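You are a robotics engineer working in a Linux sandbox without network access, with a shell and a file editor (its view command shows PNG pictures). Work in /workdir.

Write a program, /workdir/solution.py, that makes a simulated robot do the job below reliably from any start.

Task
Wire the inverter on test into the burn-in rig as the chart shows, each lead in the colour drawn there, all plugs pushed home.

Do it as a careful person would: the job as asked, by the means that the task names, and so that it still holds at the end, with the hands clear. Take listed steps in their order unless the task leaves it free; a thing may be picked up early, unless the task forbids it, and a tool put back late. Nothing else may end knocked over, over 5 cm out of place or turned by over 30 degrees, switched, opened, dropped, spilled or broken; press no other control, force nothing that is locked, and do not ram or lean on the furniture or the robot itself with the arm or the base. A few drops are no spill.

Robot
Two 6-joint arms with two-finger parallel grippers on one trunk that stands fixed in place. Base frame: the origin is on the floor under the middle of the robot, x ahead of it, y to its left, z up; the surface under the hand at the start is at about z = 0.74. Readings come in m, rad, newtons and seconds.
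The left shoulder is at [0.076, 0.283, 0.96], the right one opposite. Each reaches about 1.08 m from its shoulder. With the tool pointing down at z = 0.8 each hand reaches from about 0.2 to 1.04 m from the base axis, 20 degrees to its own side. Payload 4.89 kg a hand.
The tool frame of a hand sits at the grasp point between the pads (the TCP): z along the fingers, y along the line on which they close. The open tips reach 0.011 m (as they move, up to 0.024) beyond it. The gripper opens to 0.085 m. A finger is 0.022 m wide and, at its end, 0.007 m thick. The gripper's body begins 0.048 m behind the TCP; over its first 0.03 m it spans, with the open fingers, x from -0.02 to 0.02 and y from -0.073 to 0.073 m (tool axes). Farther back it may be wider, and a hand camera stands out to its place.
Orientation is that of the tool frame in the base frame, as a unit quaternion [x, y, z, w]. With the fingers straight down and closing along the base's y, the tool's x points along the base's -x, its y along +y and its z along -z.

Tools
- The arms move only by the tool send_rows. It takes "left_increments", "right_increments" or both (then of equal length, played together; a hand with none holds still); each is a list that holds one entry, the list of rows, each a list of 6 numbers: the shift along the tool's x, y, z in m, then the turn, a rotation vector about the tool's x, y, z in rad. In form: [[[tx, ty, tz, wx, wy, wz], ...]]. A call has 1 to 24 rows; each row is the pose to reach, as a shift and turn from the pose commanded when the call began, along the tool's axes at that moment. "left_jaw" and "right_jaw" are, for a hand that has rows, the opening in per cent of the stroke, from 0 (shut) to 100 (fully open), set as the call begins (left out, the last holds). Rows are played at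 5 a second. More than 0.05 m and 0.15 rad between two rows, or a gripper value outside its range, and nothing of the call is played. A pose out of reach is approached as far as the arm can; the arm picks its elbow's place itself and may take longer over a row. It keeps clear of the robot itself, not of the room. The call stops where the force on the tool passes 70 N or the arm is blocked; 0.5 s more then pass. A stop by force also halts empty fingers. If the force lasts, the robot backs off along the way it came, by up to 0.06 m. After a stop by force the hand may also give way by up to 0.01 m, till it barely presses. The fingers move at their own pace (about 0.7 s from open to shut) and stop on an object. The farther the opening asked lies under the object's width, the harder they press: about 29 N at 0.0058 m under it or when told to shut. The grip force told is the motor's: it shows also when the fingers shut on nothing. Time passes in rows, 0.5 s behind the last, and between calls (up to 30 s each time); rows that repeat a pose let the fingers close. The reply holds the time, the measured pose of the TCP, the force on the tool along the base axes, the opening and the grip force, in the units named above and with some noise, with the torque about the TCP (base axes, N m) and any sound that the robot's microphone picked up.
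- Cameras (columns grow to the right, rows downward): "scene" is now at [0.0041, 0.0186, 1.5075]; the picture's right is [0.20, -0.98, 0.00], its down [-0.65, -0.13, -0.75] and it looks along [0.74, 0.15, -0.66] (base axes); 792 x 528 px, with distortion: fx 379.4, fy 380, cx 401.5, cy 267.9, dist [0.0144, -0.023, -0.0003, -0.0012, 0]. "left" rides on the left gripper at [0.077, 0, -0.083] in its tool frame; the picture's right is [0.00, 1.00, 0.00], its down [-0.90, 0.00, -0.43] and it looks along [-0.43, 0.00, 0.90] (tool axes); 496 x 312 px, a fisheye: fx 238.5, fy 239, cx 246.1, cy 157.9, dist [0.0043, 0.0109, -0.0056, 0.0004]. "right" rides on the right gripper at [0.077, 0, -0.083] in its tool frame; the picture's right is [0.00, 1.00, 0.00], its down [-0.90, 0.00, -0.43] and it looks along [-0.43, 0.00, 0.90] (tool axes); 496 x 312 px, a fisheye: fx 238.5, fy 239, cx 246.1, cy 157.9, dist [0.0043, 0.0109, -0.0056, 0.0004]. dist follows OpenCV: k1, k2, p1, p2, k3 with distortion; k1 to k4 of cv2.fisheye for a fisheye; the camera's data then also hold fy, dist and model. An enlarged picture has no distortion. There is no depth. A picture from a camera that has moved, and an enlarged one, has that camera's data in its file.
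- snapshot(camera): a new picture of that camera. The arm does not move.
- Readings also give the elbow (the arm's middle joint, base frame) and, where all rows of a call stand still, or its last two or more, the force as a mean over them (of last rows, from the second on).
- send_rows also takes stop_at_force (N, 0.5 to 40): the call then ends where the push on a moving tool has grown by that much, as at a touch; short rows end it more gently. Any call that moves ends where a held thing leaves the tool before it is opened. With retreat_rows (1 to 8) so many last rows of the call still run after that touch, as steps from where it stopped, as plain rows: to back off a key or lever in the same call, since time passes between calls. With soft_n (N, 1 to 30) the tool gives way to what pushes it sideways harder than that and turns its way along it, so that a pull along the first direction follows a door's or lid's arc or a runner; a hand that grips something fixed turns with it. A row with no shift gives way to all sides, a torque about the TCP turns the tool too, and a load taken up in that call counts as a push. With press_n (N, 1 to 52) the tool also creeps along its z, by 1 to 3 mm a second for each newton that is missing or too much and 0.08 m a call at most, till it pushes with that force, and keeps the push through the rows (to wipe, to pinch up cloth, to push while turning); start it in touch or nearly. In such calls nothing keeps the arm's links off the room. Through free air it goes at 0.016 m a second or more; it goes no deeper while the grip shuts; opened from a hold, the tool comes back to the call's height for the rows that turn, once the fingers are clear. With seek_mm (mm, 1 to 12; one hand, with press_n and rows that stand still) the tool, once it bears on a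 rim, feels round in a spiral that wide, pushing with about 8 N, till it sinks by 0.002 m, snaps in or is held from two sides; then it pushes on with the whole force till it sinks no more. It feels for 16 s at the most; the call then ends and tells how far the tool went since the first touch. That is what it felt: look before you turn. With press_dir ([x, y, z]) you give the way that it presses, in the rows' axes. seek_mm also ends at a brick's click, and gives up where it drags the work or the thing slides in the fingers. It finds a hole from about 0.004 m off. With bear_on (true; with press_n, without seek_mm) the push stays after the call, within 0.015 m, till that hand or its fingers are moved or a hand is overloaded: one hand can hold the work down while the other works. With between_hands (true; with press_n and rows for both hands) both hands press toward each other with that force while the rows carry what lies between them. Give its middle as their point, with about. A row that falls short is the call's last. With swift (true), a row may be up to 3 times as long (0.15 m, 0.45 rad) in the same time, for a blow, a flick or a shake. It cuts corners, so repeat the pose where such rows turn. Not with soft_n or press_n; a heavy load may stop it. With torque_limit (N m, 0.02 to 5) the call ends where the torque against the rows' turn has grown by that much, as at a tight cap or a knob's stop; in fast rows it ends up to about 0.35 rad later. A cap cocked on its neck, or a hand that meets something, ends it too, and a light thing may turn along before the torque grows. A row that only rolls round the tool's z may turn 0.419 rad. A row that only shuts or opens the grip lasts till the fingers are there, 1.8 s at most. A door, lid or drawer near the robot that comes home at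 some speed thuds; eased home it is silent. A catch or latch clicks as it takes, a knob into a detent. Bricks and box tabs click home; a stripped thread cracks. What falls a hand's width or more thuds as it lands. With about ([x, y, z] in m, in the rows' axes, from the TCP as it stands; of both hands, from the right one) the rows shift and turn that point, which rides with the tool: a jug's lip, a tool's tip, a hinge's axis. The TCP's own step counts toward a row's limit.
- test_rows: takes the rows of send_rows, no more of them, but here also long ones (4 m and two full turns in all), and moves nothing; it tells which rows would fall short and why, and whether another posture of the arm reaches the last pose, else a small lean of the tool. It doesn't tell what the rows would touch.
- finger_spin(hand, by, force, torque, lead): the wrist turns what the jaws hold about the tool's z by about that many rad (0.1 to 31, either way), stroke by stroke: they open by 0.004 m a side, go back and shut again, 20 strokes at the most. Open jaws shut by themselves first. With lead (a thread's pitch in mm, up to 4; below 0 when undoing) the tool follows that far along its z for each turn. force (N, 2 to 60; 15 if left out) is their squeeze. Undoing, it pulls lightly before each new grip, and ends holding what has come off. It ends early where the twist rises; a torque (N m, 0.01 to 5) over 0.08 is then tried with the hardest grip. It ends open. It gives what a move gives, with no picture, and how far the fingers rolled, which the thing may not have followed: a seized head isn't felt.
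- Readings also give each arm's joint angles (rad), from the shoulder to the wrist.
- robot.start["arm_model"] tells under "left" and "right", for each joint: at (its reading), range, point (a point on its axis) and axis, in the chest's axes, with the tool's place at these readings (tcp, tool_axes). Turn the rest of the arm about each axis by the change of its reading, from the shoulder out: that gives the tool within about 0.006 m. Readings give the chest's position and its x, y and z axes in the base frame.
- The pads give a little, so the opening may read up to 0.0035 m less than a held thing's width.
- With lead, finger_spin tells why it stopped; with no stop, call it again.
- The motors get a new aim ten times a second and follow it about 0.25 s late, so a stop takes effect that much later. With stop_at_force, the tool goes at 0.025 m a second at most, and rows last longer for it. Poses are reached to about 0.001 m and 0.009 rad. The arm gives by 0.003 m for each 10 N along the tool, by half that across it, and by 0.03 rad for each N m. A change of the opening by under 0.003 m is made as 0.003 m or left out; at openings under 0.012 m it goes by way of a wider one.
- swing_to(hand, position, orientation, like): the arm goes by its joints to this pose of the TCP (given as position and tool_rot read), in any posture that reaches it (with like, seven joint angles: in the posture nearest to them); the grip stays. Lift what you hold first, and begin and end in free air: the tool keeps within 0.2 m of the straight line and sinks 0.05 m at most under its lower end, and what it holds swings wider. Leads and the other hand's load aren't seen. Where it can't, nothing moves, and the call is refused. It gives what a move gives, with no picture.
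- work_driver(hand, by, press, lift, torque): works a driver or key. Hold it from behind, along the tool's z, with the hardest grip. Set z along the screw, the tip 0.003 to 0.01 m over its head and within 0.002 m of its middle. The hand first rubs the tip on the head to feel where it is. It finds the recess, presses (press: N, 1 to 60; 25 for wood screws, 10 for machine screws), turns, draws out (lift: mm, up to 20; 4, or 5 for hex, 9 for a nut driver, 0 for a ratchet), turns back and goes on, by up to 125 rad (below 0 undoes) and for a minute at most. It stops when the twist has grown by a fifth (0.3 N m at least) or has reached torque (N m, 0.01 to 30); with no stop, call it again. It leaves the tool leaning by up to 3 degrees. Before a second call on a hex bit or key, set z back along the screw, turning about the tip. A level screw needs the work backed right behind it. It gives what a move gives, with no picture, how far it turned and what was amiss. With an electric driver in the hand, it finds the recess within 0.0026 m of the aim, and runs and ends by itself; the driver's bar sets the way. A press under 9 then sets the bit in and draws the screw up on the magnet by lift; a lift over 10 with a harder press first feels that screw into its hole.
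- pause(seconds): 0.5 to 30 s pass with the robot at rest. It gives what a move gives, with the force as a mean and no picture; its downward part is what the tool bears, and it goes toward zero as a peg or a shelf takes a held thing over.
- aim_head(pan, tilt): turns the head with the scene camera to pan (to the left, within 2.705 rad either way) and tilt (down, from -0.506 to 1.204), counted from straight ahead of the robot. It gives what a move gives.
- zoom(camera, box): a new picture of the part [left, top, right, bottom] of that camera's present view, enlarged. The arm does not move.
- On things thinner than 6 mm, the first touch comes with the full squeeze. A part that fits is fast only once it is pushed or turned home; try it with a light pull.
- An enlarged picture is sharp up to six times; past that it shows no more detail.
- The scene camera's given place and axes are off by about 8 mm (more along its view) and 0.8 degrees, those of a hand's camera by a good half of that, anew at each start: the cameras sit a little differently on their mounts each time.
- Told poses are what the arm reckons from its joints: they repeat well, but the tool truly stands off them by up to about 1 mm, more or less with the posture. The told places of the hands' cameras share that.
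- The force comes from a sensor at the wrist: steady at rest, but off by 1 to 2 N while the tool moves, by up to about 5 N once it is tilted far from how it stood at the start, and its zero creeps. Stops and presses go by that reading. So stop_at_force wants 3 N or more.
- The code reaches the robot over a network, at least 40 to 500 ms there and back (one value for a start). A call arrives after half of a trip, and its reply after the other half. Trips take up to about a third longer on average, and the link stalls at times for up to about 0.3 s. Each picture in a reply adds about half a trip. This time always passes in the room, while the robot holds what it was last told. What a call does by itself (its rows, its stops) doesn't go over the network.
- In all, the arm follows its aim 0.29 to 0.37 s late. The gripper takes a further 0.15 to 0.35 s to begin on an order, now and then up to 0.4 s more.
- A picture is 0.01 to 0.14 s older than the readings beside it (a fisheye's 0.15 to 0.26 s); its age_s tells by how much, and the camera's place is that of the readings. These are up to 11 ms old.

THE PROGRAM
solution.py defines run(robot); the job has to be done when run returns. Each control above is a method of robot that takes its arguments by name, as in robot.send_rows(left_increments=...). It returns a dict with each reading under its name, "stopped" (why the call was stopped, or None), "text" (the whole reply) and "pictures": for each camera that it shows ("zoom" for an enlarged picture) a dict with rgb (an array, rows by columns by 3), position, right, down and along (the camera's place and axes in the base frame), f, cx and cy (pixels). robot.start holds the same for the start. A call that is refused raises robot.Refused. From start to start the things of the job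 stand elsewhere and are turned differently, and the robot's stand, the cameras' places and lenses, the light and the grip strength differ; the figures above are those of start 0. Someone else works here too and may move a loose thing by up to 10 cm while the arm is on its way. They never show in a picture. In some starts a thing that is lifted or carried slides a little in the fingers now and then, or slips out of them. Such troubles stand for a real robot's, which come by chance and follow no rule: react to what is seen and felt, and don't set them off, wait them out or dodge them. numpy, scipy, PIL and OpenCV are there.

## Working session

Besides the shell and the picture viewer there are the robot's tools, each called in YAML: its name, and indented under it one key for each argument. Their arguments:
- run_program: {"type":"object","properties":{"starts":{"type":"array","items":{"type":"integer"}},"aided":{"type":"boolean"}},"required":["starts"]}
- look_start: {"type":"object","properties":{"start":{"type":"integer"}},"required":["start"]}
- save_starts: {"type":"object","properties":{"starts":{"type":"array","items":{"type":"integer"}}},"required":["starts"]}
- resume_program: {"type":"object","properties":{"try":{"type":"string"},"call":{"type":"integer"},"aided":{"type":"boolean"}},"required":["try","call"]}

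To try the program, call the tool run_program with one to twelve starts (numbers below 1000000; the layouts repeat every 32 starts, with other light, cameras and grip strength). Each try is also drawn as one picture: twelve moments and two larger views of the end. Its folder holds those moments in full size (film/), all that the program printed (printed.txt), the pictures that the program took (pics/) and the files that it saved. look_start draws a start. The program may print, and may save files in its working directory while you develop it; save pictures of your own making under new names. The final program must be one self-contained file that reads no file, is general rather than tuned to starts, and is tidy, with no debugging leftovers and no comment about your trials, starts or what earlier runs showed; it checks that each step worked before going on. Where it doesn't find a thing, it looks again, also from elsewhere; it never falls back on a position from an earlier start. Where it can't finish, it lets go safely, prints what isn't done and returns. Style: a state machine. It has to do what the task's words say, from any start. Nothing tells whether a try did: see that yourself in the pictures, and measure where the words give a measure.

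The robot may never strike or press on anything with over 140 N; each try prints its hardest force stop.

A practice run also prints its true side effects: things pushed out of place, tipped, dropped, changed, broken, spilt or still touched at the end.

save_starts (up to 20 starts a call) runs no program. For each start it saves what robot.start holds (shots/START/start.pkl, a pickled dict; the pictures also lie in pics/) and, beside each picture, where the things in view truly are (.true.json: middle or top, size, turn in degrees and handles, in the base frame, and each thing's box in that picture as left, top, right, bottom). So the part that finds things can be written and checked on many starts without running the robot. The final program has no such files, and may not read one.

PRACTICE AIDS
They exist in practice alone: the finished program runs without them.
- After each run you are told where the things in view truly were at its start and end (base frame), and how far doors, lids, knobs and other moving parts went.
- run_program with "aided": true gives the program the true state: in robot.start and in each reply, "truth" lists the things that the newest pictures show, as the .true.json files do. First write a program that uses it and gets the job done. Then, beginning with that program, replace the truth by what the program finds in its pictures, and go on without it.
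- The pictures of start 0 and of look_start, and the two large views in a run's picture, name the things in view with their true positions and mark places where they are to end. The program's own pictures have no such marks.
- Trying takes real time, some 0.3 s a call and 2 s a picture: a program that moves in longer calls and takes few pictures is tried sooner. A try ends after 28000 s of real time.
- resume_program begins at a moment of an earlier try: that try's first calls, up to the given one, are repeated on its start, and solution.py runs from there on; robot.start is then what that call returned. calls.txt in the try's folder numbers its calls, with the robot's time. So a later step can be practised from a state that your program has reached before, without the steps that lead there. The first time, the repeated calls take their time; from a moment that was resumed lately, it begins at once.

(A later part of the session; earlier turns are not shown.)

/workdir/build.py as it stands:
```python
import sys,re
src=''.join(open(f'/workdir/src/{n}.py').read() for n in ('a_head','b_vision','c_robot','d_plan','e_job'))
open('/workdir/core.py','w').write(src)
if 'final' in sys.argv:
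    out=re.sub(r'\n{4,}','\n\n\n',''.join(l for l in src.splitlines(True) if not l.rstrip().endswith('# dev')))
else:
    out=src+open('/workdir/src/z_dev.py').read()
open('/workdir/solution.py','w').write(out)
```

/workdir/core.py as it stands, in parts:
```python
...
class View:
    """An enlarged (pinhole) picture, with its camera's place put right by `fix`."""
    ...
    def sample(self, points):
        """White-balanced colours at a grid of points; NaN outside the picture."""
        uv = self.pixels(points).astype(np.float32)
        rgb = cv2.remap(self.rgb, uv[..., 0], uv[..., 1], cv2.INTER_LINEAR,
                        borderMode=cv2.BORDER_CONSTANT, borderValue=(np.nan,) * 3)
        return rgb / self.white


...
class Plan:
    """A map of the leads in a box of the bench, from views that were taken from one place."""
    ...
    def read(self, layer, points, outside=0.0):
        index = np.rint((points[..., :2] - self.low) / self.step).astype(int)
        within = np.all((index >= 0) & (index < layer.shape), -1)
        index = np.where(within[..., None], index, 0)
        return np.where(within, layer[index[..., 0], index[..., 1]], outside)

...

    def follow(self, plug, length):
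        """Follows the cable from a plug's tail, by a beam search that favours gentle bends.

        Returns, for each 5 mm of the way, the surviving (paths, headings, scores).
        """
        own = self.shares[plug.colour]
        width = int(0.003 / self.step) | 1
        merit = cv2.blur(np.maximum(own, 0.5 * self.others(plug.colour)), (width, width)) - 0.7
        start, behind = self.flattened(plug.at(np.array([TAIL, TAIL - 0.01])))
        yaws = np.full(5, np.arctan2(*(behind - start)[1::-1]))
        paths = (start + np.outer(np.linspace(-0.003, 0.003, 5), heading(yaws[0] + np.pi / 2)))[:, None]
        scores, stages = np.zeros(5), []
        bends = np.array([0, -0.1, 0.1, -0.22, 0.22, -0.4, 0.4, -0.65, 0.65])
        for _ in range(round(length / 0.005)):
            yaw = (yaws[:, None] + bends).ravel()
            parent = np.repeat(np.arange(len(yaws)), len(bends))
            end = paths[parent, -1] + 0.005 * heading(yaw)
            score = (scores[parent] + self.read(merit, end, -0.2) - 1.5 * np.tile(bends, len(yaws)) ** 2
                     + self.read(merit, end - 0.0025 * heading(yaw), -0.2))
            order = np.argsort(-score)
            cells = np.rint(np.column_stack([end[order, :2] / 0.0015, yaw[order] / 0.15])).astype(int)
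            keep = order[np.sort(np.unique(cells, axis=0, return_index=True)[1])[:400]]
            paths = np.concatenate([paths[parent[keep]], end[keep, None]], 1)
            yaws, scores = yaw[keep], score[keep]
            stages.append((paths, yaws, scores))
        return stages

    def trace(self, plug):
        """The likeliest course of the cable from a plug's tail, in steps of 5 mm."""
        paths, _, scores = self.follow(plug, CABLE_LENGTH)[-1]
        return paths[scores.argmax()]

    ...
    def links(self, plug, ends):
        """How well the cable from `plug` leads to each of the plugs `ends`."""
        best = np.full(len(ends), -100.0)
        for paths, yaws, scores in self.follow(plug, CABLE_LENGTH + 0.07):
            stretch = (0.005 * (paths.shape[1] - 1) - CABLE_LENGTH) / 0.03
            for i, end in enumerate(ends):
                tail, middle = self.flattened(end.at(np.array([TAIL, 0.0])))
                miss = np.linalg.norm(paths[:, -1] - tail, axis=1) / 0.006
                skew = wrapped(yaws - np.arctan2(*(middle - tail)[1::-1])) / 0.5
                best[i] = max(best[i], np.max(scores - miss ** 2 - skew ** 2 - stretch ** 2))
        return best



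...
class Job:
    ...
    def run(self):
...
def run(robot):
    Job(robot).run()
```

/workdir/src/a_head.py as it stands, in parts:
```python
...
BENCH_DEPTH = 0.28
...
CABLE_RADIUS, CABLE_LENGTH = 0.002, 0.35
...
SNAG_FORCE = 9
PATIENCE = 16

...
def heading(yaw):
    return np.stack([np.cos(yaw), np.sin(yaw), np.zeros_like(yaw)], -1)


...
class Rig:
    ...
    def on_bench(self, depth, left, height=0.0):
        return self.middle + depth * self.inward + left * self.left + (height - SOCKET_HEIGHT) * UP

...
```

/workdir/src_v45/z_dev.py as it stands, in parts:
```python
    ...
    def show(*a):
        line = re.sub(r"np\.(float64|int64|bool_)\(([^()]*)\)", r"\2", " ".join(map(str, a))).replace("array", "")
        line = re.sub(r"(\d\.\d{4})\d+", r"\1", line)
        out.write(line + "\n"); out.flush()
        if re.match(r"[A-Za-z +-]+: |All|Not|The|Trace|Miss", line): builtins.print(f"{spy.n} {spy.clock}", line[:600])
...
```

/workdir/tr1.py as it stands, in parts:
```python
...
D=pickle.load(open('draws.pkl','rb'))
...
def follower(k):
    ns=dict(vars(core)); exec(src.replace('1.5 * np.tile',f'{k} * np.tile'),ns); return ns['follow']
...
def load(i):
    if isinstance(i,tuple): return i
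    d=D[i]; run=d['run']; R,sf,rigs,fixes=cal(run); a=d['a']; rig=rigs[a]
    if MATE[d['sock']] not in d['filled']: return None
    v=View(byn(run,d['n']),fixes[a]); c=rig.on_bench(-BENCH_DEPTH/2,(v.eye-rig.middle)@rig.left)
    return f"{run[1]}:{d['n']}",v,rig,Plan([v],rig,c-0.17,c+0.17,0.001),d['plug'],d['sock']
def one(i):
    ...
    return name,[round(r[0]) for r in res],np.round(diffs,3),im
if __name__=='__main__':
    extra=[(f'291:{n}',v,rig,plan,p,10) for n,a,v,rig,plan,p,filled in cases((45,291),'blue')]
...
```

View /workdir/v/a.png

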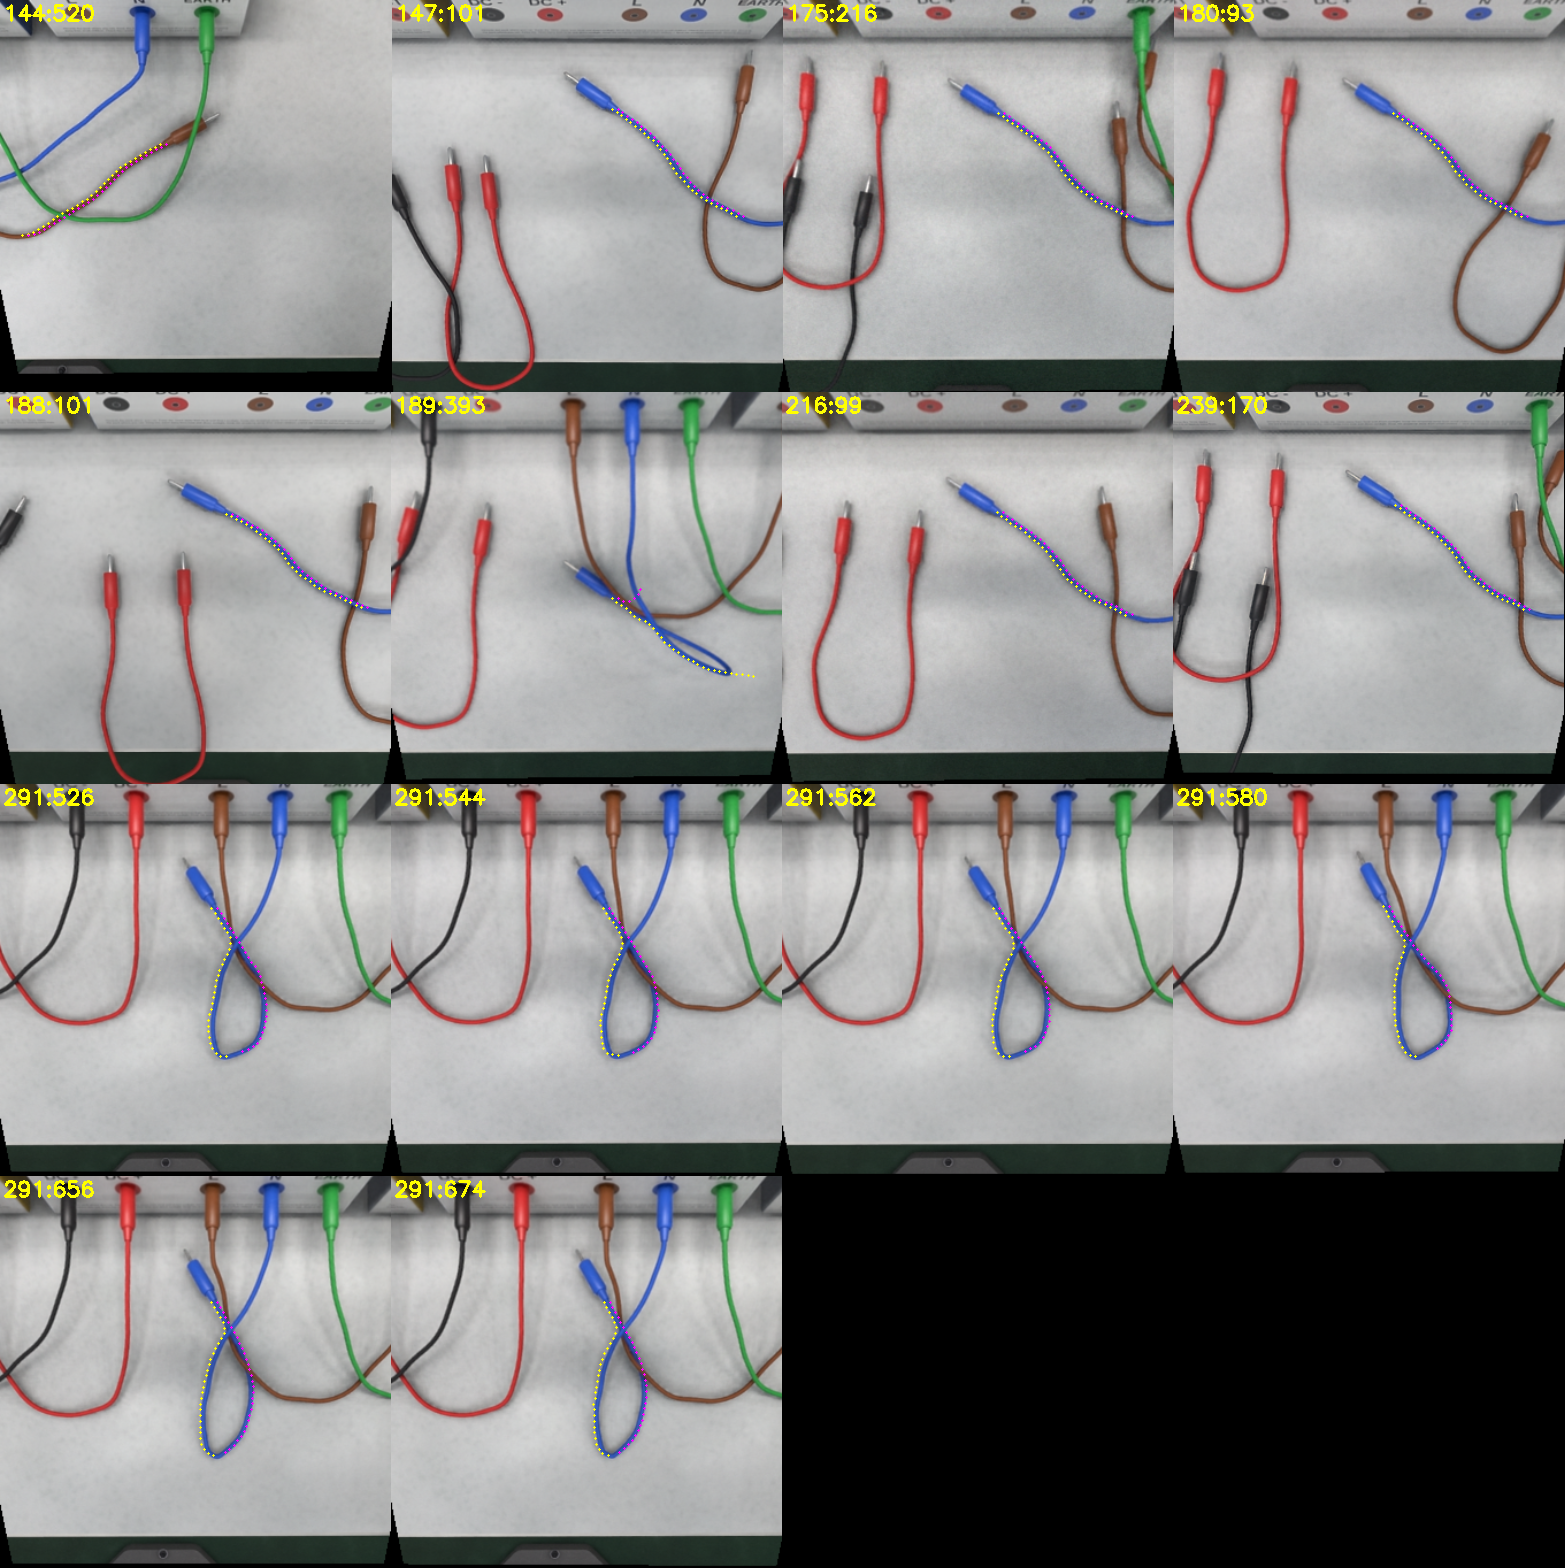

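```bash
cd /workdir && cat > tr2.py <<'E'
from tr1 import *
def one(i):
    d=D[i]; run=d['run']; R,sf,rigs,fixes=cal(run); a=d['a']; rig=rigs[a]; p=d['plug']
    v=View(byn(run,d['n']),fixes[a]); c=rig.on_bench(-BENCH_DEPTH/2,(v.eye-rig.middle)@rig.left)
    plan=Plan([v],rig,c-0.17,c+0.17,0.001); old=plan.trace(p)
    free=follower(4)(plan,p,CABLE_LENGTH)[-1]; free=free[0][free[2].argmax()]
    diff=np.linalg.norm(free[:46]-old[:46],axis=1).max(); im=None
    if diff>0.012:
        rgb=np.clip(np.nan_to_num(v.sample(plan.points))*200,0,255).astype(np.uint8); im=cv2.resize(rgb[::-1,::-1].copy(),None,fx=1.15,fy=1.15)
        def px(q,o):
            i=(q[:2]-plan.low)/plan.step; return (int(1.15*(rgb.shape[1]-1-i[1]))+o,int(1.15*(rgb.shape[0]-1-i[0])))
        for t,c,o in ((old,(255,255,0),-3),(free,(255,0,255),3)):
            for q in t[:46]: cv2.circle(im,px(q,o),1,c,-1)
        cv2.putText(im,f"{run[1]}:{d['n']}",(3,20),0,0.7,(255,255,0),2)
    return im
if __name__=='__main__':
    with Pool(2) as p: res=[r for r in p.map(one,range(len(D)),2) if r is not None]
    print(len(res)); show(res[:16])
E
python tr2.py
```

```text
3
```

View /workdir/v/a.png

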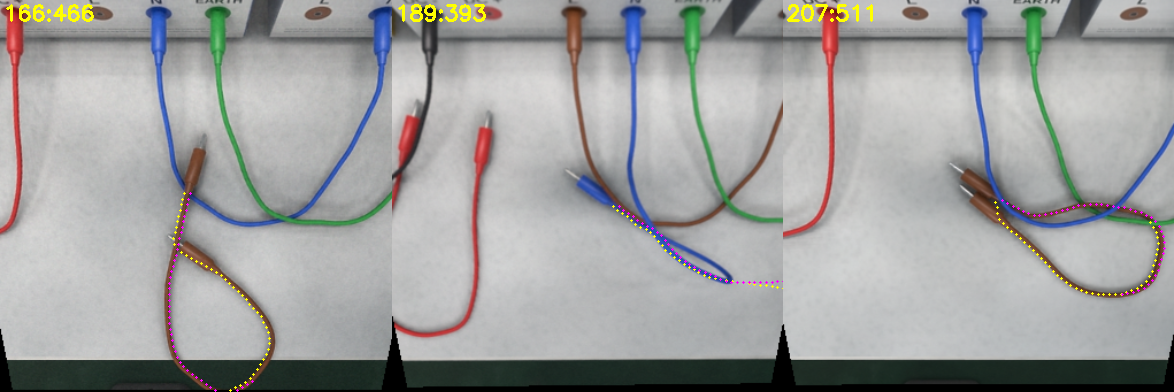

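```bash
cd /workdir && python - <<'E'
p='src/b_vision.py'; s=open(p).read()
s=s.replace("def follow(self, plug, length):","def follow(self, plug, length, stiffness):")
s=s.replace("""            score = (scores[parent] + self.read(merit, end, -0.2) - 1.5 * np.tile(bends, len(yaws)) ** 2
                     + self.read(merit, end - 0.0025 * heading(yaw), -0.2))""","""            score = (scores[parent] - stiffness * np.tile(bends, len(yaws)) ** 2
                     + self.read(merit, end, -0.2) + self.read(merit, end - 0.0025 * heading(yaw), -0.2))""")
s=s.replace("self.follow(plug, CABLE_LENGTH)[-1]","self.follow(plug, CABLE_LENGTH, 4)[-1]")
s=s.replace("self.follow(plug, CABLE_LENGTH + 0.07):","self.follow(plug, CABLE_LENGTH + 0.07, 1.5):")
open(p,'w').write(s)
E
sed -i 's/^PATIENCE = 16/PATIENCE = 22/' src/a_head.py; echo -n /workdir/runs/045_start291 > resume.txt; echo -n > silent.txt; echo 200 > stop.txt; python build.py; grep -n "follow(" core.py
```

```text
603:    def follow(self, plug, length, stiffness):
632:        paths, _, scores = self.follow(plug, CABLE_LENGTH, 4)[-1]
645:        for paths, yaws, scores in self.follow(plug, CABLE_LENGTH + 0.07, 1.5):
```

resume_program:
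  try: "045_start291"
  call: 462

```text
start 291: the program ran to its end; ended at 1611 s after 131 calls; force stops 0; side effects: none; picture: runs/049_start291/film.png
truly, at the start (base frame, m): red test lead middle [0.601, 0.242, 0.743]; red banana plug middle [0.693, 0.31, 0.746], turned -71.0 degrees; red banana plug middle [0.715, 0.25, 0.746], turned -72.0 degrees; black test lead middle [0.546, 0.149, 0.743]; black banana plug middle [0.661, 0.141, 0.746], turned -104.0 degrees; black banana plug middle [0.641, 0.1, 0.746], turned -103.0 degrees; red test lead middle [0.616, -0.004, 0.743]; red banana plug middle [0.714, 0.056, 0.746], turned -75.0 degrees; red banana plug middle [0.731, -0.006, 0.746], turned -75.0 degrees; brown test lead middle [0.558, -0.184, 0.744]; brown banana plug middle [0.669, -0.207, 0.746], turned -117.0 degrees; brown banana plug middle [0.642, -0.263, 0.746], turned -120.0 degrees; blue test lead middle [0.576, -0.107, 0.744]; blue banana plug middle [0.681, -0.059, 0.746], turned -80.0 degrees; blue banana plug middle [0.689, -0.123, 0.746], turned -84.0 degrees; green test lead middle [0.544, -0.398, 0.743]
truly, at the end (base frame, m): red test lead middle [0.666, 0.202, 0.76]; red banana plug middle [0.771, 0.274, 0.782], turned -90.0 degrees; red banana plug middle [0.771, 0.133, 0.782], turned -90.0 degrees; black test lead middle [0.674, 0.117, 0.766]; black banana plug middle [0.771, 0.224, 0.782], turned -90.0 degrees; black banana plug middle [0.771, 0.011, 0.782], turned -90.0 degrees; red test lead middle [0.664, 0.024, 0.761]; red banana plug middle [0.771, 0.085, 0.782], turned -90.0 degrees; red banana plug middle [0.771, -0.035, 0.782], turned -90.0 degrees; brown test lead middle [0.677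, -0.203, 0.764]; brown banana plug middle [0.771, -0.101, 0.782], turned -90.0 degrees; brown banana plug middle [0.771, -0.271, 0.782], turned -90.0 degrees; blue test lead middle [0.688, -0.243, 0.77]; blue banana plug middle [0.771, -0.147, 0.782], turned -89.0 degrees; blue banana plug middle [0.771, -0.321, 0.782], turned -90.0 degrees; green test lead middle [0.672, -0.295, 0.761]
7 1224.8 load N: no room to grip the plug, drawing it clear
25 1282.4 load N: no room to grip the plug, drawing it clear
36 1309.7 load N: a cable hangs on the hand
46 1357.4 load N: no room to grip the plug, drawing it clear
71 1430.8 load N: a cable holds the hand back
83 1475.2 load N: no room to grip the plug, drawing it clear
129 1610.8 All six leads are in.
gaps [0.6, 0.4, 0.5, 0.7, 0.6, 0.8, 0.6, 0.8, 0.6, 0.4, 0.4, 0.6] real 677
```

```bash
cd /workdir && ls runs | tail -4 && cat runs/049_start291/log.txt | grep -v "^\[\|^   drive\|^filled" | cut -c1-260; diff -r src_v45 src
```

```text
046_start289
047_start289
048_start289
049_start291
== 10 right [ 0.7294 -0.0854  0.7456] 40 [(-4.4, 10)]
inspect [ 0.7271 -0.0837  0.7453] None inf backing 0.0
load N: no room to grip the plug, drawing it clear
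shift plan 8.45 Grip(point=([ 0.6864, -0.1091,  0.7452]), yaw=0.5482, tilt=0.0, opening=0.018, entry=Grip(point=([ 0.6828, -0.1032,  0.7452]), yaw=0.5482, tilt=0.0, opening=0.0, entry=None)) Grip(point=([ 0.6364, -0.0691,  0.7452]), yaw=0.0023, tilt=0.0, openi
touch [0.0002 0.0008 0.0053] True
cable 0.0
   loose blue [(([ 0.728, -0.087]), 36, 0.95), (([ 0.673, -0.132]), 37, 0.24)]
== 10 right [ 0.7277 -0.087   0.7456] 36 [(-4.4, 10)]
inspect [ 0.7271 -0.0864  0.7452] None inf backing 0.0
load N: no room to grip the plug, drawing it clear
shift plan 8.36 Grip(point=([ 0.5866, -0.1574,  0.7452]), yaw=-0.7050, tilt=0.0, opening=0.018, entry=None) Grip(point=([ 0.5966, -0.0374,  0.7452]), yaw=-1.5579, tilt=0.0, opening=0.018, entry=None)
touch [-0.      0.0006  0.0009] True
cable 0.0031
drawn [0.0009 0.0002 0.0026] [ 3.4 -4.3  1.5] 0.0037 False
load N: a cable hangs on the hand
   loose blue [(([ 0.728, -0.09 ]), 33, 0.88), (([ 0.673, -0.117]), -156, 0.31)]
== 10 right [ 0.7282 -0.0898  0.7456] 33 [(-4.4, 10)]
inspect [ 0.7277 -0.0887  0.7452] None inf backing 0.0
load N: no room to grip the plug, drawing it clear
shift plan 11.29 Grip(point=([ 0.6941, -0.1064,  0.7452]), yaw=0.5106, tilt=0.0, opening=0.018, entry=Grip(point=([ 0.6907, -0.1003,  0.7452]), yaw=0.5106, tilt=0.0, opening=0.0, entry=None)) Grip(point=([ 0.6341, -0.0664,  0.7452]), yaw=0.0272, tilt=0.0, open
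touch [-0.      0.0002  0.0012] True
cable 0.0
   loose blue [(([ 0.728, -0.094]), 31, 0.93), (([ 0.663, -0.129]), -153, 0.29)]
== 10 right [ 0.7284 -0.0942  0.7456] 31 [(-2.8, 10)]
inspect [ 0.7276 -0.0935  0.7452] Grip(point=([ 0.7168, -0.0976,  0.7452]), yaw=0.4917, tilt=0.25, opening=0.022, entry=None) 4.46 backing 0.0
lying [(0.0, 1.5, 0.63), (-0.08, 3.1, 0.55)]
touch [-0.0001  0.0002  0.0005] True
carried [-0.8 -0.9 -4.9] 0.0119
load N: a cable holds the hand back
   loose blue [(([ 0.716, -0.073]), 58, 0.81), (([ 0.672, -0.129]), -10, 0.38)]
== 10 right [ 0.7159 -0.0735  0.7456] 58 [(-4.3, 10)]
inspect [ 0.7144 -0.0726  0.7452] None inf backing 0.0
load N: no room to grip the plug, drawing it clear
shift plan 7.84 Grip(point=([ 0.6891, -0.1009,  0.7452]), yaw=0.8409, tilt=0.0, opening=0.018, entry=Grip(point=([ 0.6891, -0.1009,  0.7452]), yaw=0.8409, tilt=0.0, opening=0.0, entry=None)) Grip(point=([ 0.6291, -0.0709,  0.7452]), yaw=0.0022, tilt=0.0, openi
touch [0.0001 0.0007 0.0008] True
cable 0.0024
drawn [ 0.0003 -0.0006  0.0017] [-0.9 -0.3 -0.1] 0.0024 False
   loose blue [(([ 0.657, -0.053]), 35, 0.98), (([ 0.625, -0.157]), 73, 0.24)]
== 10 right [ 0.6565 -0.0527  0.7456] 35 [(-3.3, 10)]
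inspect [ 0.6569 -0.0525  0.7453] Grip(point=([ 0.6495, -0.0576,  0.7453]), yaw=0.6086, tilt=0.25, opening=0.022, entry=None) 0.0 backing 0.03
lying [(0.0, 0.3, 0.86), (0.01, 0.2, 0.76)]
touch [ 0.0004 -0.0001  0.0006] True
held [ 0.3 -0.5  0.1] [ 0.008 -0.003] 0.91 | slid [ 0.2 -0.6  0.1] [ 0.007 -0.005] 0.91
enter 0.0093 [-4.  -0.8  1.4] False
All six leads are in.
diff -r src_v45/a_head.py src/a_head.py
60,61c60,61
< # press did not move it) and to creep out later, the pull that tells of a caught cable, and how
< # many tries a socket may take.
---
> # press did not move it) and to creep out later, the gap at which a plug is too loose to be pressed,
> # the pull that tells of a caught cable, and how many tries a socket may take.
62a63
> LOOSE_GAP = 0.010
64c65
< PATIENCE = 16
---
> PATIENCE = 22
diff -r src_v45/b_vision.py src/b_vision.py
435c435
<     def follow(self, plug, length):
---
>     def follow(self, plug, length, stiffness):
452,453c452,453
<             score = (scores[parent] + self.read(merit, end, -0.2) - 1.5 * np.tile(bends, len(yaws)) ** 2
<                      + self.read(merit, end - 0.0025 * heading(yaw), -0.2))
---
>             score = (scores[parent] - stiffness * np.tile(bends, len(yaws)) ** 2
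>                      + self.read(merit, end, -0.2) + self.read(merit, end - 0.0025 * heading(yaw), -0.2))
464c464
<         paths, _, scores = self.follow(plug, CABLE_LENGTH)[-1]
---
>         paths, _, scores = self.follow(plug, CABLE_LENGTH, 4)[-1]
477c477
<         for paths, yaws, scores in self.follow(plug, CABLE_LENGTH + 0.07):
---
>         for paths, yaws, scores in self.follow(plug, CABLE_LENGTH + 0.07, 1.5):
diff -r src_v45/e_job.py src/e_job.py
159c159
<                 return self.unplug if jammed else self.reach_back
---
>                 return self.unplug if jammed or self.gaps[socket] > LOOSE_GAP else self.reach_back
426c426
<         """Draws out a plug that will not go home, as when a cable is caught behind it."""
---
>         """Draws out a plug that has a cable caught behind it, or that droops from the tip of its pin."""
428c428
<         arm, rig = self.arm, self.arm.rig
---
>         arm, rig, gap = self.arm, self.arm.rig, self.gaps[self.socket]
431c431
<         plug.middle = plug.at(-self.gaps[self.socket])
---
>         plug.middle = plug.at(-0.8 * gap) - 0.6 * gap * UP
```

```bash
cd /workdir && echo 5000 > stop.txt && python build.py final && python lint.py && cp solution.py final_j.py && rm -rf src_v50 && cp -r src src_v50 && md5sum solution.py && grep -n "open(\|np.load\|pickle\|# dev" solution.py; tail -8 solution.py
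```

```text
lint done 1617
fb854484a40c7f54e9e9f06a7c9c1a2f  solution.py
        undone = [NAME[i] for i in range(12) if i not in self.filled or i in self.unseated()]
        print("Not plugged home:", ", ".join(undone))
        for arm in self.arms:
            arm.park(stop_at_force=SNAG_FORCE)


def run(robot):
    Job(robot).run()
```

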